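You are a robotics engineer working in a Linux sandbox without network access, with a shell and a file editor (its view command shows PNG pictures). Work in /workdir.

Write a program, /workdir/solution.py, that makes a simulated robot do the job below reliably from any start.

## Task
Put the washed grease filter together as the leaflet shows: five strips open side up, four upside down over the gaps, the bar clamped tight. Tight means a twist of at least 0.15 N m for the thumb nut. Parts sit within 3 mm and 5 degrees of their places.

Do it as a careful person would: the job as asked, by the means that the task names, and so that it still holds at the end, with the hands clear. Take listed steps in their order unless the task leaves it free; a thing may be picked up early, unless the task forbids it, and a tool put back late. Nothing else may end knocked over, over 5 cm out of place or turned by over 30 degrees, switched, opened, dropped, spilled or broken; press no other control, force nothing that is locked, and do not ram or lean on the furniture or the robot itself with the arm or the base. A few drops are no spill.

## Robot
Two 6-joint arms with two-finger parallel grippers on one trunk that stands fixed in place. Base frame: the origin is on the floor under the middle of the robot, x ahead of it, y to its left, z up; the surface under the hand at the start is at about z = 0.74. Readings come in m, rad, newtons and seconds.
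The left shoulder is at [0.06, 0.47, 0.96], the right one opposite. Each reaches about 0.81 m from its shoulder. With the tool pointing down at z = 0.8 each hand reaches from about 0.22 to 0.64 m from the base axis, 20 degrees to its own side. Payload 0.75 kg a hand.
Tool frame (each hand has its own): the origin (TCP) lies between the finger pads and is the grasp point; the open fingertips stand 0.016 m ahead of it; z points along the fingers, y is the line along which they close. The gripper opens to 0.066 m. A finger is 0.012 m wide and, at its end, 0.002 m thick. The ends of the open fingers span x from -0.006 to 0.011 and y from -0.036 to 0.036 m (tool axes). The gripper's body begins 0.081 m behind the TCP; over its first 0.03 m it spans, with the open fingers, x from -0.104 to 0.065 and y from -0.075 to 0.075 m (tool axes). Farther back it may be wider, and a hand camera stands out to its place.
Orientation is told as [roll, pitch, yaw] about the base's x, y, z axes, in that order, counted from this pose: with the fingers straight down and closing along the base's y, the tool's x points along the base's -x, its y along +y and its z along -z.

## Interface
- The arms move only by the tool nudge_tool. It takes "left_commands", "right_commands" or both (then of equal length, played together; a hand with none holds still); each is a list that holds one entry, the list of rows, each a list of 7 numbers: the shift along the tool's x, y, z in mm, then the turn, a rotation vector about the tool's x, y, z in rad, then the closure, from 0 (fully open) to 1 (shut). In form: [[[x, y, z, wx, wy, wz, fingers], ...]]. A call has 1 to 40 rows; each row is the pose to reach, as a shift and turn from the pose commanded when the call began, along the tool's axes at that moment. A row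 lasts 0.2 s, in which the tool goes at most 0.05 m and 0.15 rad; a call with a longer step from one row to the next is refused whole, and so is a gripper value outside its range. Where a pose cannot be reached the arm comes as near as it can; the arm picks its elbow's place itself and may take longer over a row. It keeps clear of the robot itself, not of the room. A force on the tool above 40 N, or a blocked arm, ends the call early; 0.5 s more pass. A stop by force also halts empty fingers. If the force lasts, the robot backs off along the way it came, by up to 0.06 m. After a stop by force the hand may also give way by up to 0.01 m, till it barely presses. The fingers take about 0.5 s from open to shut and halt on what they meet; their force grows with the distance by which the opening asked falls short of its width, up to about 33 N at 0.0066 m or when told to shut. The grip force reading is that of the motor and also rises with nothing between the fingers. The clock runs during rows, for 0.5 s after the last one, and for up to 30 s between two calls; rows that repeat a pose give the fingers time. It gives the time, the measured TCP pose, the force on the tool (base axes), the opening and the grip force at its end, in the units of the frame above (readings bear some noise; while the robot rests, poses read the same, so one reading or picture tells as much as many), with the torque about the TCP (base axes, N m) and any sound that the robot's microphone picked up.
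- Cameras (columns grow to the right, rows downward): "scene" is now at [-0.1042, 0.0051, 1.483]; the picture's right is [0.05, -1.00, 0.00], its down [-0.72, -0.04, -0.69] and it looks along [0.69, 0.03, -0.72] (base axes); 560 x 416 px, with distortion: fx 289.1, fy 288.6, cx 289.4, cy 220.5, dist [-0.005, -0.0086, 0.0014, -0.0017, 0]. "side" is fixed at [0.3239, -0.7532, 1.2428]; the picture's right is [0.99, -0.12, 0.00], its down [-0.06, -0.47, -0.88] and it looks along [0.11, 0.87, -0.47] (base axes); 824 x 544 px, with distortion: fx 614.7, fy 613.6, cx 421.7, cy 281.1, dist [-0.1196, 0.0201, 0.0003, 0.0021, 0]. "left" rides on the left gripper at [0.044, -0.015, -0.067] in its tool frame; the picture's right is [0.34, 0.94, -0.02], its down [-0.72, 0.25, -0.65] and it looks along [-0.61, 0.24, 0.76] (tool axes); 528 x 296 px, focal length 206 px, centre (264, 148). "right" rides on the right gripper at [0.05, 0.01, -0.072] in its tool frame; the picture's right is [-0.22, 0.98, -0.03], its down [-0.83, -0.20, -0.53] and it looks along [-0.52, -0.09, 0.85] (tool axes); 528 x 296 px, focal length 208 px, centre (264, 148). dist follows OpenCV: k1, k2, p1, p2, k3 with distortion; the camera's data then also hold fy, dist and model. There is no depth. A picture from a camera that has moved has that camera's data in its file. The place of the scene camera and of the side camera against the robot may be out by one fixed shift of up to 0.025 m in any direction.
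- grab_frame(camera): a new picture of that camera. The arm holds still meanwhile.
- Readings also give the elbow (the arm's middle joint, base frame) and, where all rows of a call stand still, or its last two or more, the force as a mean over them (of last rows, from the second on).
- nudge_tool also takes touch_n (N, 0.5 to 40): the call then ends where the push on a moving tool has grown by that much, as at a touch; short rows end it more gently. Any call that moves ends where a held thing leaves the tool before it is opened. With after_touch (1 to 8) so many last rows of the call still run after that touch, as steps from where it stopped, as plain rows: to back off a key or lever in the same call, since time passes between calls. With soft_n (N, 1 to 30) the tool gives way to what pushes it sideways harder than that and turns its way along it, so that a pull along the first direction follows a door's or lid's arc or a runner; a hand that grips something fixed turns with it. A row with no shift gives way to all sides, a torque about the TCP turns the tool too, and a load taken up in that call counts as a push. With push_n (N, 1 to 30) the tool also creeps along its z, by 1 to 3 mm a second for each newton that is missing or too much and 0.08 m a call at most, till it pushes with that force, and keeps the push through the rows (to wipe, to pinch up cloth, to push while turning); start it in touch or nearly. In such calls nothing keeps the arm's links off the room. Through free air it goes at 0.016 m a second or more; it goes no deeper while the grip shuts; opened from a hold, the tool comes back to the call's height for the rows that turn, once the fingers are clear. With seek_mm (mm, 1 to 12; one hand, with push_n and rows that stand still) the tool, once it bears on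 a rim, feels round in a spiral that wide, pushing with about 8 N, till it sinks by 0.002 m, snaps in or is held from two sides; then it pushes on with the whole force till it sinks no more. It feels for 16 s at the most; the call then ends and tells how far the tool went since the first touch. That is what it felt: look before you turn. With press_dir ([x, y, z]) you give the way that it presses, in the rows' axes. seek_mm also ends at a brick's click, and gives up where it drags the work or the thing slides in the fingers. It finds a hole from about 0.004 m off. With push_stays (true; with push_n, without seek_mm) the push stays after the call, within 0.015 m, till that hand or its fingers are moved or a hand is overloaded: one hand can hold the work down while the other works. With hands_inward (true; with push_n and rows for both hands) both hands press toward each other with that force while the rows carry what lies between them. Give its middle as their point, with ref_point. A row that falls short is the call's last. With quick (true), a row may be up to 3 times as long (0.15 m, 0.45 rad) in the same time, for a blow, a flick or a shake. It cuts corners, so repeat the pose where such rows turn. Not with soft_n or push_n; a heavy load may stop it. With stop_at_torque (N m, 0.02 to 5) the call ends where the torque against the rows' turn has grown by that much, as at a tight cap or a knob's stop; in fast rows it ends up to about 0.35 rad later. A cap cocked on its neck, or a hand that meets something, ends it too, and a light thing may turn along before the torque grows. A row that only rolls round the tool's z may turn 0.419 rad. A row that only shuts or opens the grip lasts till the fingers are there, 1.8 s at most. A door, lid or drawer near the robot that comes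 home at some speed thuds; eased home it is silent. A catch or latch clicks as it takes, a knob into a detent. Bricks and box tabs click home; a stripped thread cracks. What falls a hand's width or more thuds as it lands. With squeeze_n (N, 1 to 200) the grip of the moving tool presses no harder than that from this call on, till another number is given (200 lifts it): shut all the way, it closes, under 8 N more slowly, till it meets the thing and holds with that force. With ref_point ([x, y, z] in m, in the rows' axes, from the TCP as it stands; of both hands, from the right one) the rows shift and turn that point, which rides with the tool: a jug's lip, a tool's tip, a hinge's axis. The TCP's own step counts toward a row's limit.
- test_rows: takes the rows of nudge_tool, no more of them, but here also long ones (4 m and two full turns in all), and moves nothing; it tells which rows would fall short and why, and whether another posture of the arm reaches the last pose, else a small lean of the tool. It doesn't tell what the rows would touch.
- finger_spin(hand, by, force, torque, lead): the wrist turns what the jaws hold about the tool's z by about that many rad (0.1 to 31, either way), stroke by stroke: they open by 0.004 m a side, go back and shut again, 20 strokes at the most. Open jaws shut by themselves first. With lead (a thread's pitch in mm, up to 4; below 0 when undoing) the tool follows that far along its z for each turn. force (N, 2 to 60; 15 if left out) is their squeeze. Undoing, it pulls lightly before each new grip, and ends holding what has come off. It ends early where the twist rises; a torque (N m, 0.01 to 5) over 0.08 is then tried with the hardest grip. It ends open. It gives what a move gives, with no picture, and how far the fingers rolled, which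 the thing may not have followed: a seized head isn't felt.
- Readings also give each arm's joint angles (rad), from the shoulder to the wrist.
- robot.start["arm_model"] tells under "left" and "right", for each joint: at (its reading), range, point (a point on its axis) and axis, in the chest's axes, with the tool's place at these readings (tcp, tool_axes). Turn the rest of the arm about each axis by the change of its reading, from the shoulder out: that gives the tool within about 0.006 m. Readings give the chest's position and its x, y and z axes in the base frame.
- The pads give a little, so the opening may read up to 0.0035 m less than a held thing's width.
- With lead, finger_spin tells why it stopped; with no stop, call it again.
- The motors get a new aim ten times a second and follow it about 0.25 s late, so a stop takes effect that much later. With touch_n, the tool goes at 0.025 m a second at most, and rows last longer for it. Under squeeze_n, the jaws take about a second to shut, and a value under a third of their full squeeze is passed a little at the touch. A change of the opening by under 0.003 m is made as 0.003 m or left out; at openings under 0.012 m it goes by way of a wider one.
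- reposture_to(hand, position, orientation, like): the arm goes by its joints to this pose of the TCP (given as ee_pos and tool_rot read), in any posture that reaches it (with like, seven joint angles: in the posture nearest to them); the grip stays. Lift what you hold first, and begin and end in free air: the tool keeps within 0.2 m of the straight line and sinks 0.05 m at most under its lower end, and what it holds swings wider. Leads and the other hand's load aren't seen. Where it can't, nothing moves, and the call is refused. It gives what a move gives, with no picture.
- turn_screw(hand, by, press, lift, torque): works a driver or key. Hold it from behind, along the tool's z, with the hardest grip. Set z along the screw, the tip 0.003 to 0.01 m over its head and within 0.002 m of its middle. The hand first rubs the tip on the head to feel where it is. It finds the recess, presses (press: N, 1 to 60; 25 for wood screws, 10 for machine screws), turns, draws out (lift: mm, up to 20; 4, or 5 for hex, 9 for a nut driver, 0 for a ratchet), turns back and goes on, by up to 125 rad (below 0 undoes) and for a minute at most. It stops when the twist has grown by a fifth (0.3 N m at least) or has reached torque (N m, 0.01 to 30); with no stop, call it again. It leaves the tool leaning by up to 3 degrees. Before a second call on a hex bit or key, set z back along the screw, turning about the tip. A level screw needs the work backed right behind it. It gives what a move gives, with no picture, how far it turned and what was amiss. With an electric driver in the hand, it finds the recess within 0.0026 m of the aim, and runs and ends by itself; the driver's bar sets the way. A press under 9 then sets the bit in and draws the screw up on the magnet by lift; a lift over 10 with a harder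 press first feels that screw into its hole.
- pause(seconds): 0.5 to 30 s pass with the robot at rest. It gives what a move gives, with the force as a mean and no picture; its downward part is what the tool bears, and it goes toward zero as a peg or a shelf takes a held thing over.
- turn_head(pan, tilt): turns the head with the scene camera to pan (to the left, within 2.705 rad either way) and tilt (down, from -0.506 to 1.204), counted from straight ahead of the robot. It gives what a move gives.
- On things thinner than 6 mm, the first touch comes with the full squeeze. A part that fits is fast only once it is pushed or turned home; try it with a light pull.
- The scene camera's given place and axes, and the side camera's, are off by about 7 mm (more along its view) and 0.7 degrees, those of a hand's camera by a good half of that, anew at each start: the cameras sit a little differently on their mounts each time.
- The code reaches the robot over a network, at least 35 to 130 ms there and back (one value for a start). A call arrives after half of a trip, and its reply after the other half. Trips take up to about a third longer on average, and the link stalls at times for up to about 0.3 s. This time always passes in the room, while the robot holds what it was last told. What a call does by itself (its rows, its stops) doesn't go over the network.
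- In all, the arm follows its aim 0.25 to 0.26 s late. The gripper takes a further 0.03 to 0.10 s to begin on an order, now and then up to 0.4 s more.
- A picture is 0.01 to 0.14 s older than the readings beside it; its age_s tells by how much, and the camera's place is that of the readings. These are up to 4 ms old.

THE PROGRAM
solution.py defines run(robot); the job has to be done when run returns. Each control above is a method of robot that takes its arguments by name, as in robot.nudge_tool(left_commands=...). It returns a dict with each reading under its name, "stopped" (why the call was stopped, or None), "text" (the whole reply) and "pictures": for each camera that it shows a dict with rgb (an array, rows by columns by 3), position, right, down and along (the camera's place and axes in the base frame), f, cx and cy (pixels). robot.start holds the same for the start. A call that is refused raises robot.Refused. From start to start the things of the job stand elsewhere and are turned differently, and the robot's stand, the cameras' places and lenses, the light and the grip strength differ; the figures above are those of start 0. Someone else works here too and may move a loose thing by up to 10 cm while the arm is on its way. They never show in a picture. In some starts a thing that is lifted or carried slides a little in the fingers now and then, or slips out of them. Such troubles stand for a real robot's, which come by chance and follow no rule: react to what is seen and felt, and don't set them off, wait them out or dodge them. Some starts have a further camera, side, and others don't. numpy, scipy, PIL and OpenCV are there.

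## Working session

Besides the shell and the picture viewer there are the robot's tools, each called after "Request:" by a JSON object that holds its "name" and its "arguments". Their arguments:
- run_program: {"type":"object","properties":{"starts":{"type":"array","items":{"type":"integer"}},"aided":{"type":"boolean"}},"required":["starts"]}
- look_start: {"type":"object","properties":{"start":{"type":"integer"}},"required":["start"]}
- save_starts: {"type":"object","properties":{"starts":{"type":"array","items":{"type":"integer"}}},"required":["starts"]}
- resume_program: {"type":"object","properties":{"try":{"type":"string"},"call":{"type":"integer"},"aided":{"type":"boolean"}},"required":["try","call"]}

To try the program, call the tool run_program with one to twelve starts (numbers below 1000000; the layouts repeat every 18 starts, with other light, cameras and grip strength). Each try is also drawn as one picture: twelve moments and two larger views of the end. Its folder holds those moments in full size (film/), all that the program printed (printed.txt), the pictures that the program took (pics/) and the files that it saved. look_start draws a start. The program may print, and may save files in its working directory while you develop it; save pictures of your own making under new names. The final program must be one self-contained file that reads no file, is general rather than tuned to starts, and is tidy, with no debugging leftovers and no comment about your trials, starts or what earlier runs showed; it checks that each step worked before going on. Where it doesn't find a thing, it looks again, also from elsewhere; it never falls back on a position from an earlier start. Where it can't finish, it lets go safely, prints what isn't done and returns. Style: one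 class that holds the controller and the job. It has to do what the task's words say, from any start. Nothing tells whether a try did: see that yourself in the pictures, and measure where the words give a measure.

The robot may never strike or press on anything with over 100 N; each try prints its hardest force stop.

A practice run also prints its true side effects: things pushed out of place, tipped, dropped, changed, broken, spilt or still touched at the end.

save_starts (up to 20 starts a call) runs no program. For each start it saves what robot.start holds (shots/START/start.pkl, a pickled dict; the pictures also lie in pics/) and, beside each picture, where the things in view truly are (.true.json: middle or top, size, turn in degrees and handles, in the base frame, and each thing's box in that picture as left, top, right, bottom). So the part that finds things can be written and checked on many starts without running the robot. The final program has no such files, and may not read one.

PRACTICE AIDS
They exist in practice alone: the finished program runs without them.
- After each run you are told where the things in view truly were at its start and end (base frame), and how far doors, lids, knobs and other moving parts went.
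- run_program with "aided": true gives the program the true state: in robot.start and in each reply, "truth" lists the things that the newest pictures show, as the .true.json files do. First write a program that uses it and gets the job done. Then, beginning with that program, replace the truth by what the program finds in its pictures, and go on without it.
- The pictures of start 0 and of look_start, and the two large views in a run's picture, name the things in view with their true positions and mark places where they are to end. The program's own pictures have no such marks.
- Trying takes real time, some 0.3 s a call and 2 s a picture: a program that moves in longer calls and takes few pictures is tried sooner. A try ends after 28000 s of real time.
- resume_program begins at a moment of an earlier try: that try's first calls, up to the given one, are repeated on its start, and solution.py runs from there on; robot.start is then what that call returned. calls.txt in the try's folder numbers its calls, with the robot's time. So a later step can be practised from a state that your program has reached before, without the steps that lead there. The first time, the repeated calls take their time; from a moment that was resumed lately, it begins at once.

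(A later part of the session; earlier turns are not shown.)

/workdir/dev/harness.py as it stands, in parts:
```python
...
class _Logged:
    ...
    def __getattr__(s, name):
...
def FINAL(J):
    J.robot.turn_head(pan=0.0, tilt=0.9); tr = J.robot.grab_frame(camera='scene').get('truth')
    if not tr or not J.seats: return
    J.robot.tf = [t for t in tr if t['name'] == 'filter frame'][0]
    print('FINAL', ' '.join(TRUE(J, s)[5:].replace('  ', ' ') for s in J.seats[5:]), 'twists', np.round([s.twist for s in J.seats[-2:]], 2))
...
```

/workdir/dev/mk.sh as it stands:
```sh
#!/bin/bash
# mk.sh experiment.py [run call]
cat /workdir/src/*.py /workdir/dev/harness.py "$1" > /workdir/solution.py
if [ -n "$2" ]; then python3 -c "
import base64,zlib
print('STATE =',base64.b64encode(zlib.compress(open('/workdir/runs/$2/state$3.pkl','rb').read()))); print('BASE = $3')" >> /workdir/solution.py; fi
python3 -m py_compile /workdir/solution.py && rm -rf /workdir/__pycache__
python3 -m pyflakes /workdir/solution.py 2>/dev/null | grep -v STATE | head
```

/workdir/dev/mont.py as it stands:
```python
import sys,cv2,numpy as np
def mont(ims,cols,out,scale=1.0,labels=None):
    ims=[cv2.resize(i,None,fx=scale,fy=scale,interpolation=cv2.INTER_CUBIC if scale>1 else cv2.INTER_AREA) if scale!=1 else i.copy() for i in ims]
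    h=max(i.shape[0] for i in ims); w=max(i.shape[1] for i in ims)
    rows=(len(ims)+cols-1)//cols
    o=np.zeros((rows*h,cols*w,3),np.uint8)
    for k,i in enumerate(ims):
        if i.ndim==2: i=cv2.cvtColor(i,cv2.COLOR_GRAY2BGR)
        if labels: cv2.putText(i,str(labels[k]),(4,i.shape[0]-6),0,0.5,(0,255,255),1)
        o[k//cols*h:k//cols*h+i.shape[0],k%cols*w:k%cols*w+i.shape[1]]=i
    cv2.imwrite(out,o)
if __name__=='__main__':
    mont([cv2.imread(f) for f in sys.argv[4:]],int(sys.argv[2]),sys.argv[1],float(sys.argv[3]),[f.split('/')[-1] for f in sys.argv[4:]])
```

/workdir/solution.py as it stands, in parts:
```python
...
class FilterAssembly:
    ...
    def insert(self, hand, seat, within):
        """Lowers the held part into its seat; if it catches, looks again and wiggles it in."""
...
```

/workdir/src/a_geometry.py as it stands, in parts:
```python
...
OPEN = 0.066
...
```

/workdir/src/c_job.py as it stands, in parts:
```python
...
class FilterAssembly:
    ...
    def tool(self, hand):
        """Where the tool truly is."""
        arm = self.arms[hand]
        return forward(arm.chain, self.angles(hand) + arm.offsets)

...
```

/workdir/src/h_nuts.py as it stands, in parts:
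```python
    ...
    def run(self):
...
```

Request:
{"name": "run_program", "arguments": {"starts": [100,101,102,103,104,105,106,107,108,109,110,111]}}

```text
start 100: the program ran to its end; ended at 3482 s after 1665 calls; force stops 0; side effects: none; picture: runs/026_start100/film.png
truly, at the start (base frame, m): filter frame middle [0.429, 0.203, 0.785], turned -80.0 degrees; baffle strip middle [0.376, 0.368, 0.77], turned 100.0 degrees; baffle strip middle [0.377, 0.418, 0.77], turned 100.0 degrees; baffle strip middle [0.374, 0.473, 0.77], turned 104.0 degrees; baffle strip middle [0.456, 0.566, 0.77], turned -69.0 degrees; baffle strip middle [0.266, 0.59, 0.767], turned 123.0 degrees; baffle strip middle [0.456, 0.034, 0.77], turned -87.0 degrees; baffle strip middle [0.46, -0.034, 0.77], turned -81.0 degrees; baffle strip middle [0.478, -0.082, 0.77], turned -83.0 degrees; baffle strip middle [0.475, -0.149, 0.77], turned -70.0 degrees; clamp bar middle [0.304, 0.152, 0.775], turned 100.0 degrees; thumb nut middle [0.225, 0.427, 0.77], turned 44.0 degrees; thumb nut middle [0.517, -0.199, 0.758], turned -3.0 degrees; filter parts board middle [0.387, 0.196, 0.755], turned -80.0 degrees; leaflet middle [0.705, 0.185, 0.882], turned -78.0 degrees
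truly, at the end (base frame, m): filter frame middle [0.424, 0.254, 0.785], turned -79.0 degrees; baffle strip middle [0.435, 0.206, 0.773], turned 101.0 degrees; baffle strip middle [0.416, 0.301, 0.773], turned 101.0 degrees; baffle strip middle [0.425, 0.254, 0.773], turned 101.0 degrees; baffle strip middle [0.406, 0.349, 0.773], turned -79.0 degrees; baffle strip middle [0.442, 0.158, 0.773], turned 101.0 degrees; baffle strip middle [0.41, 0.326, 0.781], turned -79.0 degrees; baffle strip middle [0.44, 0.147, 0.796], turned 118.0 degrees; baffle strip middle [0.478, -0.082, 0.77], turned -83.0 degrees; baffle strip middle [0.475, -0.149, 0.77], turned -70.0 degrees; clamp bar middle [0.304, 0.152, 0.775], turned 100.0 degrees; thumb nut middle [0.225, 0.427, 0.77], turned 44.0 degrees; thumb nut middle [0.517, -0.199, 0.758], turned -3.0 degrees
Setback: the left arm stopped short: stopped in row 9 (left hand): the held thing left the tool; the commanded pose is now the measured one
Setback: the lower strip won't go into its place
Setback: the left arm stopped short: stopped in row 7 (left hand): the held thing left the tool; the commanded pose is now the measured one
Setback: the left arm stopped short: stopped in row 19 (left hand): the held thing left the tool; the commanded pose is now the measured one
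Setback: the fingers didn't close on the upper strip
Setback: the fingers didn't close on the upper strip
Setback: the nut isn't where it was
Setback: the nut isn't where it was
Setback: the upper strip isn't where it was
Setback: the upper strip isn't where it was
Setback: the upper strip isn't where it was
Setback: the upper strip isn't where it was
Setback: the upper strip isn't where it was
Setback: the upper strip isn't where it was
Setback: the upper strip isn't where it was
Setback: the upper strip isn't where it was
Not done: one upper strip isn't in its place; one upper strip isn't in its place; one upper strip isn't in its place; one bar isn't in its place; one nut isn't in its place; one nut isn't in its place

start 101: the program ran to its end; ended at 1845 s after 1186 calls; force stops 0; side effects: none; picture: runs/026_start101/film.png
truly, at the start (base frame, m): filter frame middle [0.475, 0.074, 0.769], turned -98.0 degrees; baffle strip middle [0.508, 0.254, 0.754], turned 85.0 degrees; baffle strip middle [0.494, 0.322, 0.754], turned 82.0 degrees; baffle strip middle [0.524, 0.384, 0.754], turned 86.0 degrees; baffle strip middle [0.51, 0.436, 0.754], turned 84.0 degrees; baffle strip middle [0.571, 0.486, 0.754], turned -100.0 degrees; baffle strip middle [0.426, -0.089, 0.754], turned -105.0 degrees; baffle strip middle [0.427, -0.15, 0.754], turned -99.0 degrees; baffle strip middle [0.433, -0.203, 0.754], turned -99.0 degrees; baffle strip middle [0.405, -0.288, 0.754], turned -109.0 degrees; clamp bar middle [0.351, 0.106, 0.759], turned 78.0 degrees; thumb nut middle [0.389, 0.439, 0.754], turned -92.0 degrees; thumb nut middle [0.303, 0.167, 0.754], turned -15.0 degrees; filter parts board middle [0.439, 0.096, 0.739], turned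 -99.0 degrees
truly, at the end (base frame, m): filter frame middle [0.463, 0.161, 0.769], turned -98.0 degrees; baffle strip middle [0.471, 0.21, 0.757], turned 82.0 degrees; baffle strip middle [0.464, 0.161, 0.757], turned 82.0 degrees; baffle strip middle [0.457, 0.112, 0.757], turned 82.0 degrees; baffle strip middle [0.478, 0.258, 0.757], turned 82.0 degrees; baffle strip middle [0.449, 0.063, 0.757], turned -98.0 degrees; baffle strip middle [0.46, 0.138, 0.765], turned -98.0 degrees; baffle strip middle [0.453, 0.089, 0.765], turned -98.0 degrees; baffle strip middle [0.474, 0.235, 0.765], turned -98.0 degrees; baffle strip middle [0.468, 0.186, 0.765], turned -98.0 degrees; clamp bar middle [0.464, 0.161, 0.788], turned 82.0 degrees; thumb nut middle [0.444, 0.032, 0.788], turned -159.0 degrees; thumb nut middle [0.482, 0.29, 0.788], turned -10.0 degrees
The filter is put together and both nuts are tight.

start 102: the program ran to its end; ended at 2049 s after 1365 calls; force stops 0; side effects: none; picture: runs/026_start102/film.png
truly, at the start (base frame, m): filter frame middle [0.477, 0.007, 0.777], turned -92.0 degrees; baffle strip middle [0.449, 0.187, 0.762], turned 93.0 degrees; baffle strip middle [0.447, 0.239, 0.762], turned -86.0 degrees; baffle strip middle [0.444, 0.291, 0.762], turned 93.0 degrees; baffle strip middle [0.432, 0.347, 0.762], turned 88.0 degrees; baffle strip middle [0.379, 0.41, 0.762], turned 99.0 degrees; baffle strip middle [0.475, -0.173, 0.762], turned -86.0 degrees; baffle strip middle [0.469, -0.222, 0.762], turned -87.0 degrees; baffle strip middle [0.448, -0.276, 0.762], turned -92.0 degrees; baffle strip middle [0.458, -0.324, 0.762], turned -92.0 degrees; clamp bar middle [0.331, 0.008, 0.767],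 turned 93.0 degrees; thumb nut middle [0.284, 0.237, 0.762], turned -58.0 degrees; thumb nut middle [0.34, -0.274, 0.762], turned 147.0 degrees; filter parts board middle [0.429, 0.013, 0.748], turned -87.0 degrees; leaflet middle [0.716, 0.192, 0.874], turned -92.0 degrees
truly, at the end (base frame, m): filter frame middle [0.398, -0.059, 0.777], turned -93.0 degrees; baffle strip middle [0.401, -0.01, 0.765], turned 87.0 degrees; baffle strip middle [0.399, -0.059, 0.765], turned -93.0 degrees; baffle strip middle [0.402, 0.04, 0.765], turned 87.0 degrees; baffle strip middle [0.397, -0.109, 0.765], turned 87.0 degrees; baffle strip middle [0.393, -0.158, 0.765], turned 87.0 degrees; baffle strip middle [0.394, -0.134, 0.774], turned -93.0 degrees; baffle strip middle [0.396, -0.085, 0.774], turned -93.0 degrees; baffle strip middle [0.399, -0.035, 0.774], turned -92.0 degrees; baffle strip middle [0.401, 0.014, 0.774], turned -93.0 degrees; clamp bar middle [0.398, -0.059, 0.796], turned -93.0 degrees; thumb nut middle [0.403, 0.071, 0.796], turned 117.0 degrees; thumb nut middle [0.392, -0.19, 0.796], turned -35.0 degrees
Setback: the left arm stopped short: stopped in row 4 (left hand): the held thing left the tool; the commanded pose is now the measured one
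The filter is put together and both nuts are tight.

start 103: the program ran to its end; ended at 1823 s after 1239 calls; force stops 0; side effects: none; picture: runs/026_start103/film.png
truly, at the start (base frame, m): filter frame middle [0.515, -0.015, 0.78], turned -104.0 degrees; baffle strip middle [0.541, 0.157, 0.765], turned 76.0 degrees; baffle strip middle [0.547, 0.221, 0.765], turned 88.0 degrees; baffle strip middle [0.661, 0.269, 0.765], turned -123.0 degrees; baffle strip middle [0.45, 0.329, 0.765], turned 163.0 degrees; baffle strip middle [0.515, 0.352, 0.765], turned 156.0 degrees; baffle strip middle [0.459, -0.185, 0.765], turned 76.0 degrees; baffle strip middle [0.437, -0.246, 0.765], turned -97.0 degrees; baffle strip middle [0.438, -0.304, 0.765], turned 76.0 degrees; baffle strip middle [0.43, -0.363, 0.765], turned 79.0 degrees; clamp bar middle [0.384, 0.002, 0.77], turned 84.0 degrees; thumb nut middle [0.434, 0.198, 0.765], turned -178.0 degrees; thumb nut middle [0.34, -0.172, 0.765], turned -76.0 degrees; filter parts board middle [0.472, -0.005, 0.751], turned -104.0 degrees
truly, at the end (base frame, m): filter frame middle [0.48, -0.019, 0.78], turned -105.0 degrees; baffle strip middle [0.492, 0.027, 0.768], turned 75.0 degrees; baffle strip middle [0.505, 0.073, 0.768], turned 75.0 degrees; baffle strip middle [0.479, -0.019, 0.768], turned -105.0 degrees; baffle strip middle [0.468, -0.066, 0.768], turned 75.0 degrees; baffle strip middle [0.454, -0.112, 0.768], turned 75.0 degrees; baffle strip middle [0.46, -0.09, 0.776], turned 75.0 degrees; baffle strip middle [0.499, 0.049, 0.776], turned 75.0 degrees; baffle strip middle [0.474, -0.042, 0.776], turned 74.0 degrees; baffle strip middle [0.486, 0.003, 0.776], turned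 75.0 degrees; clamp bar middle [0.479, -0.019, 0.798], turned 75.0 degrees; thumb nut middle [0.513, 0.102, 0.798], turned 74.0 degrees; thumb nut middle [0.446, -0.141, 0.798], turned -172.0 degrees
The filter is put together and both nuts are tight.

start 104: the program ran to its end; ended at 1626 s after 1072 calls; force stops 0; side effects: none; picture: runs/026_start104/film.png
truly, at the start (base frame, m): filter frame middle [0.453, 0.068, 0.77], turned -91.0 degrees; baffle strip middle [0.44, 0.241, 0.754], turned 89.0 degrees; baffle strip middle [0.44, 0.293, 0.754], turned 89.0 degrees; baffle strip middle [0.441, 0.344, 0.754], turned 89.0 degrees; baffle strip middle [0.441, 0.401, 0.754], turned 98.0 degrees; baffle strip middle [0.475, 0.458, 0.754], turned -104.0 degrees; baffle strip middle [0.444, -0.105, 0.754], turned -97.0 degrees; baffle strip middle [0.43, -0.171, 0.754], turned -94.0 degrees; baffle strip middle [0.441, -0.228, 0.754], turned -88.0 degrees; baffle strip middle [0.429, -0.288, 0.754], turned -90.0 degrees; clamp bar middle [0.283, 0.11, 0.76], turned 86.0 degrees; thumb nut middle [0.293, 0.317, 0.754], turned 3.0 degrees; thumb nut middle [0.422, -0.357, 0.743], turned 46.0 degrees; filter parts board middle [0.408, 0.069, 0.74], turned -91.0 degrees; leaflet middle [0.71, 0.093, 0.867], turned -90.0 degrees
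truly, at the end (base frame, m): filter frame middle [0.411, -0.041, 0.77], turned -89.0 degrees; baffle strip middle [0.41, 0.057, 0.758], turned -89.0 degrees; baffle strip middle [0.411, 0.008, 0.758], turned 91.0 degrees; baffle strip middle [0.412, -0.041, 0.758], turned 91.0 degrees; baffle strip middle [0.412, -0.09, 0.758], turned 91.0 degrees; baffle strip middle [0.413, -0.14, 0.758], turned -89.0 degrees; baffle strip middle [0.412, -0.067, 0.766], turned 91.0 degrees; baffle strip middle [0.412, -0.115, 0.766], turned -89.0 degrees; baffle strip middle [0.41, -0.016, 0.766], turned -90.0 degrees; baffle strip middle [0.41, 0.033, 0.766], turned -89.0 degrees; clamp bar middle [0.41, -0.041, 0.788], turned 91.0 degrees; thumb nut middle [0.409, 0.089, 0.788], turned -120.0 degrees; thumb nut middle [0.413, -0.172, 0.788], turned -27.0 degrees
The filter is put together and both nuts are tight.

start 105: the program ran to its end; ended at 2138 s after 1389 calls; force stops 0; side effects: none; picture: runs/026_start105/film.png
truly, at the start (base frame, m): filter frame middle [0.462, 0.101, 0.785], turned -92.0 degrees; baffle strip middle [0.467, 0.277, 0.769], turned 88.0 degrees; baffle strip middle [0.453, 0.329, 0.769], turned 88.0 degrees; baffle strip middle [0.454, 0.399, 0.769], turned 100.0 degrees; baffle strip middle [0.303, 0.428, 0.769], turned 8.0 degrees; baffle strip middle [0.522, 0.55, 0.765], turned -163.0 degrees; baffle strip middle [0.442, -0.078, 0.769], turned 88.0 degrees; baffle strip middle [0.454, -0.137, 0.769], turned 87.0 degrees; baffle strip middle [0.447, -0.186, 0.769], turned 84.0 degrees; baffle strip middle [0.434, -0.274, 0.769], turned 91.0 degrees; clamp bar middle [0.289, 0.032, 0.774], turned 86.0 degrees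; thumb nut middle [0.451, 0.459, 0.769], turned -142.0 degrees; thumb nut middle [0.303, -0.197, 0.769], turned -51.0 degrees; filter parts board middle [0.417, 0.103, 0.754], turned -92.0 degrees; leaflet middle [0.729, 0.048, 0.881], turned -91.0 degrees
truly, at the end (base frame, m): filter frame middle [0.43, -0.053, 0.785], turned -93.0 degrees; baffle strip middle [0.427, -0.103, 0.772], turned 87.0 degrees; baffle strip middle [0.433, -0.003, 0.772], turned 87.0 degrees; baffle strip middle [0.43, -0.053, 0.772], turned 87.0 degrees; baffle strip middle [0.436, 0.048, 0.772], turned -93.0 degrees; baffle strip middle [0.424, -0.154, 0.772], turned 87.0 degrees; baffle strip middle [0.435, 0.024, 0.781], turned -93.0 degrees; baffle strip middle [0.426, -0.129, 0.781], turned 87.0 degrees; baffle strip middle [0.429, -0.078, 0.781], turned 87.0 degrees; baffle strip middle [0.431, -0.029, 0.781], turned 87.0 degrees; clamp bar middle [0.431, -0.053, 0.804], turned 87.0 degrees; thumb nut middle [0.437, 0.081, 0.804], turned 70.0 degrees; thumb nut middle [0.424, -0.186, 0.804], turned -148.0 degrees
Setback: the lower strip isn't seen in the hand
Setback: the fingers didn't get down round the upper strip
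The filter is put together and both nuts are tight.

start 106: the program ran to its end; ended at 2090 s after 1361 calls; force stops 0; side effects: none; picture: runs/026_start106/film.png
truly, at the start (base frame, m): filter frame middle [0.495, 0.033, 0.777], turned -82.0 degrees; baffle strip middle [0.458, 0.2, 0.763], turned 104.0 degrees; baffle strip middle [0.451, 0.251, 0.763], turned 98.0 degrees; baffle strip middle [0.418, 0.317, 0.763], turned 106.0 degrees; baffle strip middle [0.303, 0.346, 0.763], turned -78.0 degrees; baffle strip middle [0.472, 0.458, 0.757], turned 106.0 degrees; baffle strip middle [0.516, -0.132, 0.763], turned -94.0 degrees; baffle strip middle [0.513, -0.193, 0.763], turned -85.0 degrees; baffle strip middle [0.522, -0.247, 0.763], turned -81.0 degrees; baffle strip middle [0.528, -0.321, 0.763], turned -77.0 degrees; clamp bar middle [0.349, 0.024, 0.768], turned 99.0 degrees; thumb nut middle [0.359, 0.444, 0.752], turned 68.0 degrees; thumb nut middle [0.358, -0.302, 0.763], turned -89.0 degrees; filter parts board middle [0.453, 0.027, 0.749], turned -82.0 degrees
truly, at the end (base frame, m): filter frame middle [0.487, -0.049, 0.777], turned -79.0 degrees; baffle strip middle [0.478, -0.004, 0.766], turned 101.0 degrees; baffle strip middle [0.488, -0.049, 0.766], turned 101.0 degrees; baffle strip middle [0.468, 0.042, 0.766], turned 101.0 degrees; baffle strip middle [0.495, -0.094, 0.766], turned -79.0 degrees; baffle strip middle [0.504, -0.14, 0.766], turned 101.0 degrees; baffle strip middle [0.484, -0.028, 0.774], turned -79.0 degrees; baffle strip middle [0.501, -0.118, 0.774], turned -79.0 degrees; baffle strip middle [0.492, -0.071, 0.774], turned -79.0 degrees; baffle strip middle [0.475, 0.018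, 0.774], turned -79.0 degrees; clamp bar middle [0.488, -0.048, 0.795], turned 101.0 degrees; thumb nut middle [0.464, 0.071, 0.795], turned 127.0 degrees; thumb nut middle [0.511, -0.168, 0.795], turned 11.0 degrees
Setback: the lower strip isn't where it was
Setback: the fingers didn't get down round the bar
The filter is put together and both nuts are tight.

start 107: the program ran to its end; ended at 1936 s after 1263 calls; force stops 0; side effects: none; picture: runs/026_start107/film.png
truly, at the start (base frame, m): filter frame middle [0.516, 0.057, 0.765], turned -105.0 degrees; baffle strip middle [0.529, 0.238, 0.751], turned 81.0 degrees; baffle strip middle [0.54, 0.296, 0.751], turned 86.0 degrees; baffle strip middle [0.537, 0.347, 0.751], turned 81.0 degrees; baffle strip middle [0.52, 0.419, 0.751], turned 92.0 degrees; baffle strip middle [0.606, 0.477, 0.751], turned 17.0 degrees; baffle strip middle [0.513, -0.101, 0.751], turned -101.0 degrees; baffle strip middle [0.519, -0.159, 0.751], turned -98.0 degrees; baffle strip middle [0.482, -0.249, 0.751], turned -89.0 degrees; baffle strip middle [0.498, -0.31, 0.751], turned -100.0 degrees; clamp bar middle [0.4, 0.069, 0.756], turned 77.0 degrees; thumb nut middle [0.387, 0.442, 0.751], turned 5.0 degrees; thumb nut middle [0.341, 0.03, 0.751], turned -15.0 degrees; filter parts board middle [0.486, 0.069, 0.738], turned -93.0 degrees
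truly, at the end (base frame, m): filter frame middle [0.496, 0.003, 0.765], turned -106.0 degrees; baffle strip middle [0.509, 0.046, 0.754], turned 74.0 degrees; baffle strip middle [0.497, 0.002, 0.754], turned 74.0 degrees; baffle strip middle [0.484, -0.041, 0.754], turned 74.0 degrees; baffle strip middle [0.521, 0.089, 0.754], turned 74.0 degrees; baffle strip middle [0.472, -0.084, 0.754], turned -106.0 degrees; baffle strip middle [0.515, 0.067, 0.761], turned 74.0 degrees; baffle strip middle [0.478, -0.064, 0.761], turned -106.0 degrees; baffle strip middle [0.49, -0.02, 0.761], turned -106.0 degrees; baffle strip middle [0.502, 0.024, 0.761], turned -106.0 degrees; clamp bar middle [0.496, 0.003, 0.782], turned 74.0 degrees; thumb nut middle [0.529, 0.116, 0.782], turned -50.0 degrees; thumb nut middle [0.463, -0.111, 0.782], turned -52.0 degrees
Setback: the lower strip isn't where it was
Setback: the right arm stopped short: stopped in row 15 (right hand): the held thing left the tool; the commanded pose is now the measured one
The filter is put together and both nuts are tight.

start 108: the program ran to its end; ended at 1682 s after 1177 calls; force stops 0; side effects: none; picture: runs/026_start108/film.png
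truly, at the start (base frame, m): filter frame middle [0.458, 0.046, 0.774], turned -82.0 degrees; baffle strip middle [0.463, 0.224, 0.76], turned -84.0 degrees; baffle strip middle [0.455, 0.277, 0.76], turned 96.0 degrees; baffle strip middle [0.466, 0.328, 0.76], turned 89.0 degrees; baffle strip middle [0.549, 0.416, 0.76], turned -161.0 degrees; baffle strip middle [0.473, 0.478, 0.757], turned -27.0 degrees; baffle strip middle [0.452, -0.142, 0.76], turned 91.0 degrees; baffle strip middle [0.451, -0.199, 0.76], turned 93.0 degrees; baffle strip middle [0.453, -0.247, 0.76], turned 91.0 degrees; baffle strip middle [0.463, -0.304, 0.76], turned 100.0 degrees; clamp bar middle [0.34, 0.199, 0.764], turned 80.0 degrees; thumb nut middle [0.305, 0.308, 0.76], turned 159.0 degrees; thumb nut middle [0.29, -0.217, 0.76], turned 142.0 degrees; filter parts board middle [0.43, 0.05, 0.746], turned -91.0 degrees
truly, at the end (base frame, m): filter frame middle [0.443, -0.077, 0.774], turned -81.0 degrees; baffle strip middle [0.437, -0.032, 0.762], turned -81.0 degrees; baffle strip middle [0.443, -0.077, 0.762], turned 99.0 degrees; baffle strip middle [0.449, -0.121, 0.762], turned 99.0 degrees; baffle strip middle [0.43, 0.012, 0.762], turned 98.0 degrees; baffle strip middle [0.456, -0.166, 0.762], turned 99.0 degrees; baffle strip middle [0.453, -0.143, 0.77], turned 99.0 degrees; baffle strip middle [0.446, -0.1, 0.77], turned 99.0 degrees; baffle strip middle [0.439, -0.055, 0.77], turned 98.0 degrees; baffle strip middle [0.433, -0.01, 0.77], turned 98.0 degrees; clamp bar middle [0.442, -0.077, 0.791], turned 99.0 degrees; thumb nut middle [0.425, 0.04, 0.791], turned 104.0 degrees; thumb nut middle [0.461, -0.194, 0.791], turned 79.0 degrees
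The filter is put together and both nuts are tight.

start 109: the program ran to its end; ended at 2633 s after 1522 calls; force stops 0; side effects: none; picture: runs/026_start109/film.png
truly, at the start (base frame, m): filter frame middle [0.503, -0.008, 0.765], turned -103.0 degrees; baffle strip middle [0.528, 0.161, 0.75], turned 77.0 degrees; baffle strip middle [0.539, 0.21, 0.75], turned 77.0 degrees; baffle strip middle [0.528, 0.266, 0.75], turned 75.0 degrees; baffle strip middle [0.57, 0.305, 0.75], turned 74.0 degrees; baffle strip middle [0.475, 0.374, 0.75], turned 87.0 degrees; baffle strip middle [0.45, -0.174, 0.75], turned 77.0 degrees; baffle strip middle [0.437, -0.229, 0.75], turned -110.0 degrees; baffle strip middle [0.424, -0.285, 0.75], turned 77.0 degrees; baffle strip middle [0.385, -0.338, 0.75], turned 90.0 degrees; clamp bar middle [0.352, 0.026, 0.755], turned -107.0 degrees; thumb nut middle [0.382, 0.299, 0.75], turned -150.0 degrees; thumb nut middle [0.405, -0.403, 0.741], turned 11.0 degrees; filter parts board middle [0.462, 0.002, 0.736], turned -103.0 degrees; leaflet middle [0.736, -0.055, 0.863], turned -104.0 degrees
truly, at the end (base frame, m): filter frame middle [0.409, -0.071, 0.765], turned -104.0 degrees; baffle strip middle [0.421, -0.024, 0.753], turned 76.0 degrees; baffle strip middle [0.433, 0.022, 0.753], turned 76.0 degrees; baffle strip middle [0.41, -0.071, 0.753], turned 76.0 degrees; baffle strip middle [0.398, -0.117, 0.753], turned 76.0 degrees; baffle strip middle [0.387, -0.163, 0.753], turned 76.0 degrees; baffle strip middle [0.415, -0.046, 0.761], turned 76.0 degrees; baffle strip middle [0.403, -0.093, 0.761], turned 76.0 degrees; baffle strip middle [0.392, -0.14, 0.761], turned 76.0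 degrees; baffle strip middle [0.426, 0.0, 0.761], turned 77.0 degrees; clamp bar middle [0.41, -0.071, 0.783], turned -104.0 degrees; thumb nut middle [0.439, 0.051, 0.783], turned 1.0 degrees; thumb nut middle [0.379, -0.193, 0.783], turned -96.0 degrees
Setback: the lower strip isn't where it was
Setback: the lower strip isn't where it was
Setback: the lower strip isn't where it was
Setback: the left arm stopped short: stopped in row 5 (left hand): the held thing left the tool; the commanded pose is now the measured one
The filter is put together and both nuts are tight.

start 110: the program ran to its end; ended at 3512 s after 1685 calls; force stops 0; side effects: none; picture: runs/026_start110/film.png
truly, at the start (base frame, m): filter frame middle [0.475, 0.09, 0.769], turned -86.0 degrees; baffle strip middle [0.439, 0.268, 0.754], turned -90.0 degrees; baffle strip middle [0.298, 0.388, 0.754], turned 159.0 degrees; baffle strip middle [0.432, 0.354, 0.754], turned -80.0 degrees; baffle strip middle [0.44, 0.413, 0.754], turned 93.0 degrees; baffle strip middle [0.468, 0.488, 0.754], turned -72.0 degrees; baffle strip middle [0.479, -0.077, 0.754], turned -83.0 degrees; baffle strip middle [0.488, -0.142, 0.754], turned -86.0 degrees; baffle strip middle [0.487, -0.202, 0.754], turned -80.0 degrees; baffle strip middle [0.495, -0.261, 0.754], turned -84.0 degrees; clamp bar middle [0.349, 0.023, 0.759], turned -82.0 degrees; thumb nut middle [0.569, 0.279, 0.754], turned -172.0 degrees; thumb nut middle [0.379, -0.191, 0.754], turned 55.0 degrees; filter parts board middle [0.43, 0.087, 0.74], turned -87.0 degrees
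truly, at the end (base frame, m): filter frame middle [0.476, 0.09, 0.769], turned -87.0 degrees; baffle strip middle [0.472, 0.139, 0.757], turned -87.0 degrees; baffle strip middle [0.471, 0.188, 0.757], turned 93.0 degrees; baffle strip middle [0.476, 0.089, 0.757], turned -87.0 degrees; baffle strip middle [0.477, 0.04, 0.757], turned 93.0 degrees; baffle strip middle [0.481, -0.009, 0.757], turned 93.0 degrees; baffle strip middle [0.404, -0.104, 0.758], turned 63.0 degrees; baffle strip middle [0.479, 0.015, 0.765], turned -86.0 degrees; baffle strip middle [0.472, 0.165, 0.765], turned 94.0 degrees; baffle strip middle [0.495, -0.261, 0.754], turned -84.0 degrees; clamp bar middle [0.349, 0.023, 0.759], turned -82.0 degrees; thumb nut middle [0.569, 0.279, 0.754], turned -172.0 degrees; thumb nut middle [0.379, -0.191, 0.754], turned 55.0 degrees
Setback: the left arm stopped short: stopped in row 15 (left hand): the held thing left the tool; the commanded pose is now the measured one
Setback: the right arm stopped short: stopped in row 18 (right hand): the held thing left the tool; the commanded pose is now the measured one
Setback: the upper strip isn't where it was
Setback: the upper strip isn't where it was
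Setback: the upper strip isn't where it was
Setback: the upper strip isn't where it was
Setback: the upper strip isn't where it was
Setback: the upper strip isn't where it was
Setback: the upper strip isn't where it was
Setback: the upper strip isn't where it was
Setback: the upper strip isn't where it was
Setback: the upper strip isn't where it was
Setback: the upper strip isn't where it was
Setback: the upper strip isn't where it was
Setback: the upper strip isn't where it was
Setback: the upper strip isn't where it was
Not done: one upper strip isn't in its place; one upper strip isn't in its place; one bar isn't in its place; one nut isn't in its place; one nut isn't in its place

start 111: the program ran to its end; ended at 1773 s after 1148 calls; force stops 0; side effects: none; picture: runs/026_start111/film.png
truly, at the start (base frame, m): filter frame middle [0.527, 0.021, 0.772], turned -98.0 degrees; baffle strip middle [0.546, 0.199, 0.758], turned 86.0 degrees; baffle strip middle [0.558, 0.246, 0.758], turned 83.0 degrees; baffle strip middle [0.417, 0.282, 0.758], turned -9.0 degrees; baffle strip middle [0.584, 0.341, 0.758], turned 135.0 degrees; baffle strip middle [0.519, 0.453, 0.754], turned 29.0 degrees; baffle strip middle [0.506, -0.133, 0.758], turned -100.0 degrees; baffle strip middle [0.49, -0.192, 0.758], turned -105.0 degrees; baffle strip middle [0.517, -0.252, 0.758], turned -97.0 degrees; baffle strip middle [0.468, -0.301, 0.758], turned -111.0 degrees; clamp bar middle [0.399, 0.029, 0.763], turned 84.0 degrees; thumb nut middle [0.365, 0.129, 0.758], turned 39.0 degrees; thumb nut middle [0.442, -0.37, 0.749], turned 139.0 degrees; filter parts board middle [0.504, 0.031, 0.744], turned -97.0 degrees
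truly, at the end (base frame, m): filter frame middle [0.471, -0.03, 0.772], turned -98.0 degrees; baffle strip middle [0.478, 0.013, 0.761], turned 83.0 degrees; baffle strip middle [0.483, 0.057, 0.761], turned 82.0 degrees; baffle strip middle [0.472, -0.03, 0.761], turned -98.0 degrees; baffle strip middle [0.465, -0.074, 0.761], turned 82.0 degrees; baffle strip middle [0.46, -0.118, 0.761], turned -98.0 degrees; baffle strip middle [0.475, -0.009, 0.768], turned -97.0 degrees; baffle strip middle [0.481, 0.035, 0.768], turned 82.0 degrees; baffle strip middle [0.462, -0.096, 0.768], turned -97.0 degrees; baffle strip middle [0.468, -0.052, 0.768], turned -98.0 degrees; clamp bar middle [0.472, -0.03, 0.788], turned -98.0 degrees; thumb nut middle [0.487, 0.085, 0.788], turned 5.0 degrees; thumb nut middle [0.456, -0.146, 0.788], turned -180.0 degrees
The filter is put together and both nuts are tight.
```

```bash
cd /workdir; cp solution.py /tmp/sol_026.py; python3 - <<'E'
import cv2,sys
sys.path.insert(0,'dev'); from mont import mont
ims=[cv2.imread(f'runs/026_start{k}/film.png') for k in (100,110)]
print(ims[0].shape)
h=ims[0].shape[0]
mont([i[int(h*0.58):] for i in ims],1,'v/a.png')
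E
```

```text
(1000, 1280, 3)
```

View /workdir/v/a.png

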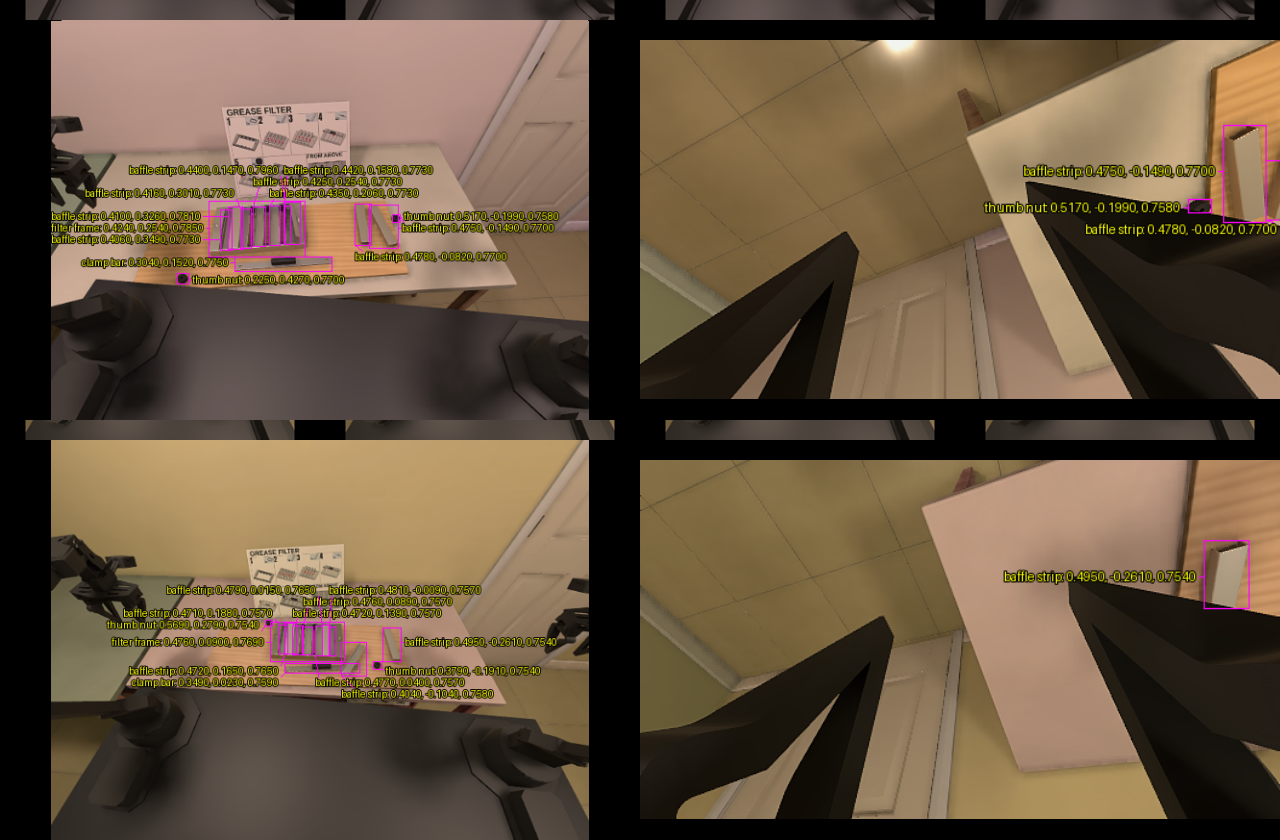

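```bash
cd /workdir; python3 dev/mont.py v/a.png 2 1.5 $(ls runs/026_start100/pics/*.png | sort -V | tail -2) $(ls runs/026_start110/pics/*.png | sort -V | tail -2); ls runs/026_start100/pics/*.json | sort -V | tail -1 | xargs cat
```

```text
{"position": [0.3555, 0.3398, 0.9242], "right": [-0.5646, 0.6706, -0.4812], "down": [0.6317, 0.7263, 0.271], "along": [0.5312, -0.151, -0.8336], "f": 243.3, "cx": 264.0, "cy": 148.0, "age_s": 0.088}
```

View /workdir/v/a.png

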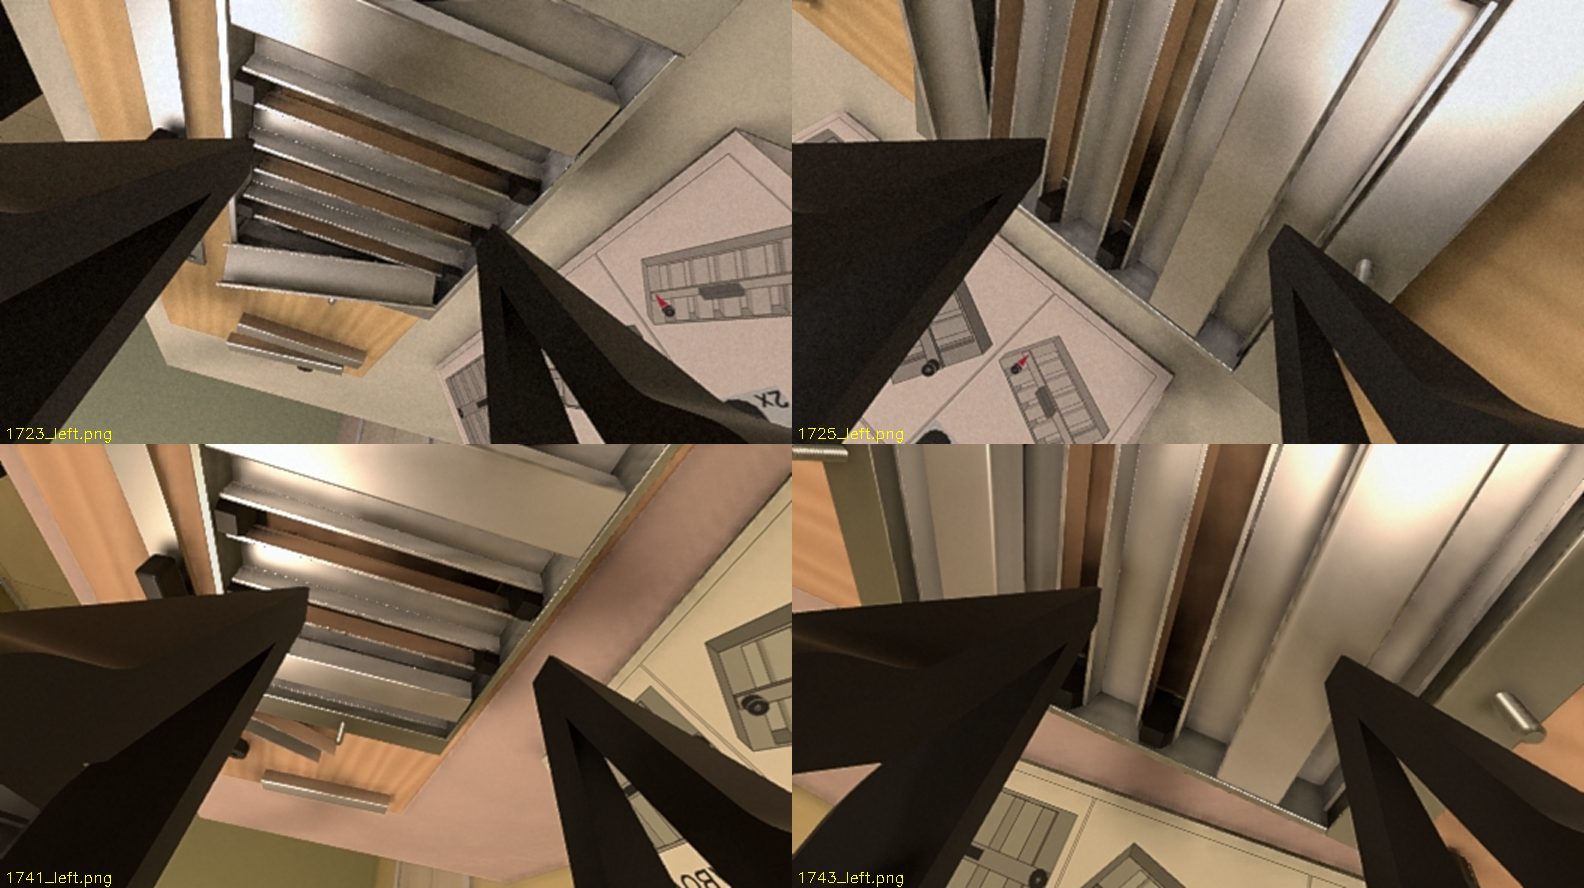

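```bash
cd /workdir; cat dev/t14.py; for d in runs/0{1,2}[0-9]_start*; do awk -v d=$(basename $d) '/^MOVE/{m=$2" "$3; n++} /held thing left/{printf "%s#%d:%s; ", d, n, m}' $d/printed.txt; done; echo; grep -c "^MOVE" runs/0{18,19,22,23}_*/printed.txt | sed 's/runs.//;s/.printed.txt//' | tr '\n' ' '
```

```text
from lib import *
import re
for f in sorted(glob.glob('/workdir/runs/*/printed.txt')):
    txt=open(f).read()
    if 'left the tool' not in txt or not any(a in f for a in sys.argv[1:]): continue
    run=f.split('/')[-2]; L=pickle.load(open(f'/workdir/runs/{run}/log.pkl','rb'))
    for k,o in enumerate(L):
        if o.get('call')=='nudge_tool' and o.get('stopped') and 'left the tool' in o['stopped']:
            h='left' if 'left hand' in o['stopped'] else 'right'
            mv=[m for m in re.finditer(r'MOVE (.*) call (\d+)',txt) if int(m[2])<=k]
            p=np.array(o[h+'_ee_pos']); T={}
            for q in L[k+1:k+70]:
                if q.get('call')=='grab_frame':
                    for t in q.get('truth') or []: T[t['name'],tuple(t['centre'])]=t
            odd=[(t['name'][:7],t['tilt'],t['centre']) for t in T.values() if 3<t['tilt']<177 and t['name']!='leaflet']
            print(run,k,'t %.0f'%o['t'],'n',len(mv),mv[-1][1][:22] if mv else '',o['stopped'][8:18],'z %.3f'%p[2],odd[:3])
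019_start10#17:upper strip; 019_start13#1:lower strip; 019_start2#20:bar left; 019_start5#9:lower strip; 022_start17#3:lower strip; 022_start17#14:upper strip; 022_start7#7:upper strip; 022_start7#21:upper strip; 022_start9#3:lower strip; 023_start21#3:lower strip; 023_start22#14:bar right; 023_start7#6:upper strip; 026_start100#0:; 026_start100#0:; 026_start100#0:; 026_start102#0:; 026_start107#0:; 026_start109#0:; 026_start110#0:; 026_start110#0:; 
019_start10:24 019_start13:20 019_start15:20 019_start2:24 019_start3:20 019_start4:21 019_start5:9 019_start7:12 019_start8:22 022_start0:16 022_start11:17 022_start12:17 022_start14:20 022_start15:16 022_start16:10 022_start17:23 022_start2:22 022_start5:16 022_start6:30 022_start7:24 022_start9:19 023_start16:15 023_start19:21 023_start21:22 023_start22:17 023_start24:18 023_start26:16 023_start28:20 023_start31:19 023_start32:15 023_start34:17 023_start36:17 023_start7:17 grep: runs/018_*/printed.txt: No such file or directory
```

```bash
cd /workdir; cat > dev/e6.py <<'E'
MAX_SETBACKS = 26
import sys as _sys
class _Stop(BaseException): pass
def main(r):
    seed = int(abs(r.start['left_ee_pos'][0] * 1e4) + abs(r.start['right_ee_pos'][1] * 1e8) + r.start['pictures']['left']['rgb'].sum())
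    rng = np.random.default_rng(seed); J = r.job = FilterAssembly(r); st = Record(drops=0, bad=0, by={})
    mode = MODES[seed % len(MODES)]; print('MODE', mode)
    plain = r.__getattr__('nudge_tool')
    def nudge(**kw):
        hand = 'left' if 'left_commands' in kw else 'right'; arm = J.arms[hand]; rows = kw[hand + '_commands'][0]
        if arm.part is not None and _sys._getframe(3).f_code.co_name == 'travel' and len(rows) > 7 and _sys._getframe(5).f_code.co_name != 'free_hands':
            name = arm.part.kind.name; p, most = mode.get(name.split()[0], (0, 0))
            if st.by.get(name, 0) < most and rng.random() < p * len(rows):
                j = rng.integers(5 if J.tool(hand)[2, 3] < J.level + 0.06 else 1, len(rows) - 1); st.by[name] = st.by.get(name, 0) + 1
                rows = [row[:6] + [row[6] if k < j else 1 - (arm.grasp.width + 0.004) / OPEN] for k, row in enumerate(rows[:j + 4])]
                plain(**{hand + '_commands': [rows]}); o = dict(plain(**{hand + '_commands': [[[0] * 6 + [1]] * 2]}))
                o['stopped'] = 'INJECTED drop of ' + name; st.bad = -1
                return o
        return plain(**kw)
    r.nudge_tool = nudge
    attempt = J.attempt
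    def counted(*steps):
        ok = attempt(*steps); st.bad += not ok
        if st.bad > 3: raise _Stop
        return ok
    J.attempt = counted
    try: J.run()
    except _Stop: print('Not done: GAVE UP')
    FINAL(J); print('\n' + ' ' * 2500)
MODES = [dict(lower=(0.012, 3), upper=(0.02, 6), bar=(0.02, 2), nut=(0.02, 3)), dict(upper=(0.03, 8), bar=(0.02, 2), nut=(0.02, 3)), dict(bar=(0.04, 4), nut=(0.04, 7))]
E
dev/mk.sh dev/e6.py
```

```text
(no output)
```

Request:
{"name": "run_program", "arguments": {"starts": [0,2,3,5,8,9,10,11,12,13,14,17], "aided": true}}

```text
start 0: the program ran to its end; ended at 1525 s after 853 calls; force stops 0; side effects: none; picture: runs/027_start0/film.png
truly, at the start (base frame, m): filter frame middle [0.458, 0.046, 0.774], turned -82.0 degrees; baffle strip middle [0.463, 0.223, 0.76], turned -84.0 degrees; baffle strip middle [0.455, 0.276, 0.76], turned 96.0 degrees; baffle strip middle [0.466, 0.328, 0.76], turned 89.0 degrees; baffle strip middle [0.549, 0.415, 0.76], turned -161.0 degrees; baffle strip middle [0.473, 0.478, 0.757], turned -27.0 degrees; baffle strip middle [0.452, -0.143, 0.76], turned 91.0 degrees; baffle strip middle [0.451, -0.199, 0.76], turned 93.0 degrees; baffle strip middle [0.453, -0.247, 0.76], turned 91.0 degrees; baffle strip middle [0.463, -0.304, 0.76], turned 100.0 degrees; clamp bar middle [0.34, 0.198, 0.764], turned 80.0 degrees; thumb nut middle [0.305, 0.308, 0.76], turned 159.0 degrees; thumb nut middle [0.289, -0.217, 0.76], turned 142.0 degrees; filter parts board middle [0.43, 0.05, 0.746], turned -91.0 degrees; leaflet middle [0.741, 0.104, 0.873], turned -82.0 degrees
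truly, at the end (base frame, m): filter frame middle [0.452, -0.068, 0.774], turned -81.0 degrees; baffle strip middle [0.445, -0.023, 0.762], turned -81.0 degrees; baffle strip middle [0.451, -0.068, 0.762], turned 99.0 degrees; baffle strip middle [0.459, -0.112, 0.762], turned 99.0 degrees; baffle strip middle [0.439, 0.021, 0.762], turned 99.0 degrees; baffle strip middle [0.466, -0.157, 0.762], turned 99.0 degrees; baffle strip middle [0.461, -0.135, 0.77], turned 99.0 degrees; baffle strip middle [0.455, -0.09, 0.77], turned 98.0 degrees; baffle strip middle [0.448, -0.045, 0.77], turned 99.0 degrees; baffle strip middle [0.442, -0.001, 0.77], turned 99.0 degrees; clamp bar middle [0.414, 0.094, 0.784], turned 141.0 degrees; thumb nut middle [0.305, 0.308, 0.76], turned 159.0 degrees; thumb nut middle [0.289, -0.217, 0.76], turned 142.0 degrees
                                                                                                                                                                                                                                                                                                                                                                                                                                                                                                                                                                                                                                                                                                                                                                                                                                                                                                                                                                                                                                                                                                                                                                                                                                                                                                                                                                                                                                                                                                                                                                                               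                                                                                                                                                                                                                                                                                                                                                                                                                                                                                                                                                                                                                                                                                                                                                                                                                                                                                                                                                     
calls 854 rss 334 real 2458 cpu 267 robot 1525

start 2: the program ran to its end; ended at 2094 s after 1027 calls; force stops 0; side effects: none; picture: runs/027_start2/film.png
truly, at the start (base frame, m): filter frame middle [0.475, 0.09, 0.769], turned -86.0 degrees; baffle strip middle [0.439, 0.268, 0.754], turned -90.0 degrees; baffle strip middle [0.298, 0.388, 0.754], turned 159.0 degrees; baffle strip middle [0.432, 0.354, 0.754], turned -80.0 degrees; baffle strip middle [0.44, 0.413, 0.754], turned 93.0 degrees; baffle strip middle [0.468, 0.488, 0.754], turned -72.0 degrees; baffle strip middle [0.479, -0.077, 0.754], turned -83.0 degrees; baffle strip middle [0.488, -0.142, 0.754], turned -86.0 degrees; baffle strip middle [0.487, -0.202, 0.754], turned -80.0 degrees; baffle strip middle [0.495, -0.261, 0.754], turned -84.0 degrees; clamp bar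 middle [0.349, 0.023, 0.759], turned -82.0 degrees; thumb nut middle [0.569, 0.279, 0.754], turned -172.0 degrees; thumb nut middle [0.379, -0.191, 0.754], turned 55.0 degrees; filter parts board middle [0.43, 0.087, 0.74], turned -87.0 degrees
truly, at the end (base frame, m): filter frame middle [0.488, -0.004, 0.769], turned -86.0 degrees; baffle strip middle [0.485, 0.045, 0.757], turned -86.0 degrees; baffle strip middle [0.482, 0.095, 0.757], turned 94.0 degrees; baffle strip middle [0.488, -0.005, 0.757], turned -86.0 degrees; baffle strip middle [0.491, -0.053, 0.757], turned 94.0 degrees; baffle strip middle [0.494, -0.103, 0.757], turned 94.0 degrees; baffle strip middle [0.487, 0.021, 0.765], turned -85.0 degrees; baffle strip middle [0.493, -0.079, 0.765], turned -85.0 degrees; baffle strip middle [0.489, -0.029, 0.765], turned -86.0 degrees; baffle strip middle [0.402, -0.216, 0.761], turned -96.0 degrees; clamp bar middle [0.349, 0.023, 0.759], turned -82.0 degrees; thumb nut middle [0.569, 0.279, 0.754], turned -172.0 degrees; thumb nut middle [0.372, -0.192, 0.754], turned 60.0 degrees; filter parts board middle [0.43, 0.087, 0.74], turned -87.0 degrees; leaflet middle [0.741, 0.161, 0.867], turned -78.0 degrees
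                                                                                                                                                                                                                                                                                                                                                                                                                                                                                                                                                                                                                                                                                                                                                                                                                                                                                                                                                                                                                                                                                                                                                                                                                                                                                                                                                                                                                                                                                                                                                                                                                                                                                                                                                                                                                                                                                                                                                                                                                                                                                                                                                                                                                                                                                                                                                                                                                                                                                                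                                                   
calls 1028 rss 355 real 4052 cpu 895 robot 2094

start 3: the program ran to its end; ended at 4216 s after 2378 calls; force stops 0; side effects: none; picture: runs/027_start3/film.png
truly, at the start (base frame, m): filter frame middle [0.527, 0.021, 0.772], turned -98.0 degrees; baffle strip middle [0.546, 0.199, 0.758], turned 86.0 degrees; baffle strip middle [0.558, 0.246, 0.758], turned 83.0 degrees; baffle strip middle [0.417, 0.282, 0.758], turned -9.0 degrees; baffle strip middle [0.584, 0.341, 0.758], turned 135.0 degrees; baffle strip middle [0.519, 0.453, 0.754], turned 29.0 degrees; baffle strip middle [0.506, -0.133, 0.758], turned -100.0 degrees; baffle strip middle [0.49, -0.192, 0.758], turned -105.0 degrees; baffle strip middle [0.517, -0.252, 0.758], turned -97.0 degrees; baffle strip middle [0.468, -0.301, 0.758], turned -111.0 degrees; clamp bar middle [0.399, 0.029, 0.763], turned 84.0 degrees; thumb nut middle [0.365, 0.129, 0.758], turned 39.0 degrees; thumb nut middle [0.442, -0.37, 0.749], turned 139.0 degrees; filter parts board middle [0.504, 0.031, 0.744], turned -97.0 degrees; leaflet middle [0.772, -0.062, 0.871], turned -93.0 degrees
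truly, at the end (base frame, m): filter frame middle [0.435, -0.042, 0.772], turned -95.0 degrees; baffle strip middle [0.439, 0.002, 0.761], turned 85.0 degrees; baffle strip middle [0.441, 0.046, 0.761], turned 85.0 degrees; baffle strip middle [0.435, -0.042, 0.761], turned -95.0 degrees; baffle strip middle [0.431, -0.086, 0.761], turned 85.0 degrees; baffle strip middle [0.428, -0.13, 0.761], turned -95.0 degrees; baffle strip middle [0.441, 0.025, 0.768], turned 85.0 degrees; baffle strip middle [0.43, -0.109, 0.768], turned -95.0 degrees; baffle strip middle [0.433, -0.065, 0.768], turned -94.0 degrees; baffle strip middle [0.436, -0.02, 0.768], turned -95.0 degrees; clamp bar middle [0.434, -0.042, 0.788], turned 85.0 degrees; thumb nut middle [0.445, 0.074, 0.788], turned -16.0 degrees; thumb nut middle [0.424, -0.158, 0.788], turned -132.0 degrees
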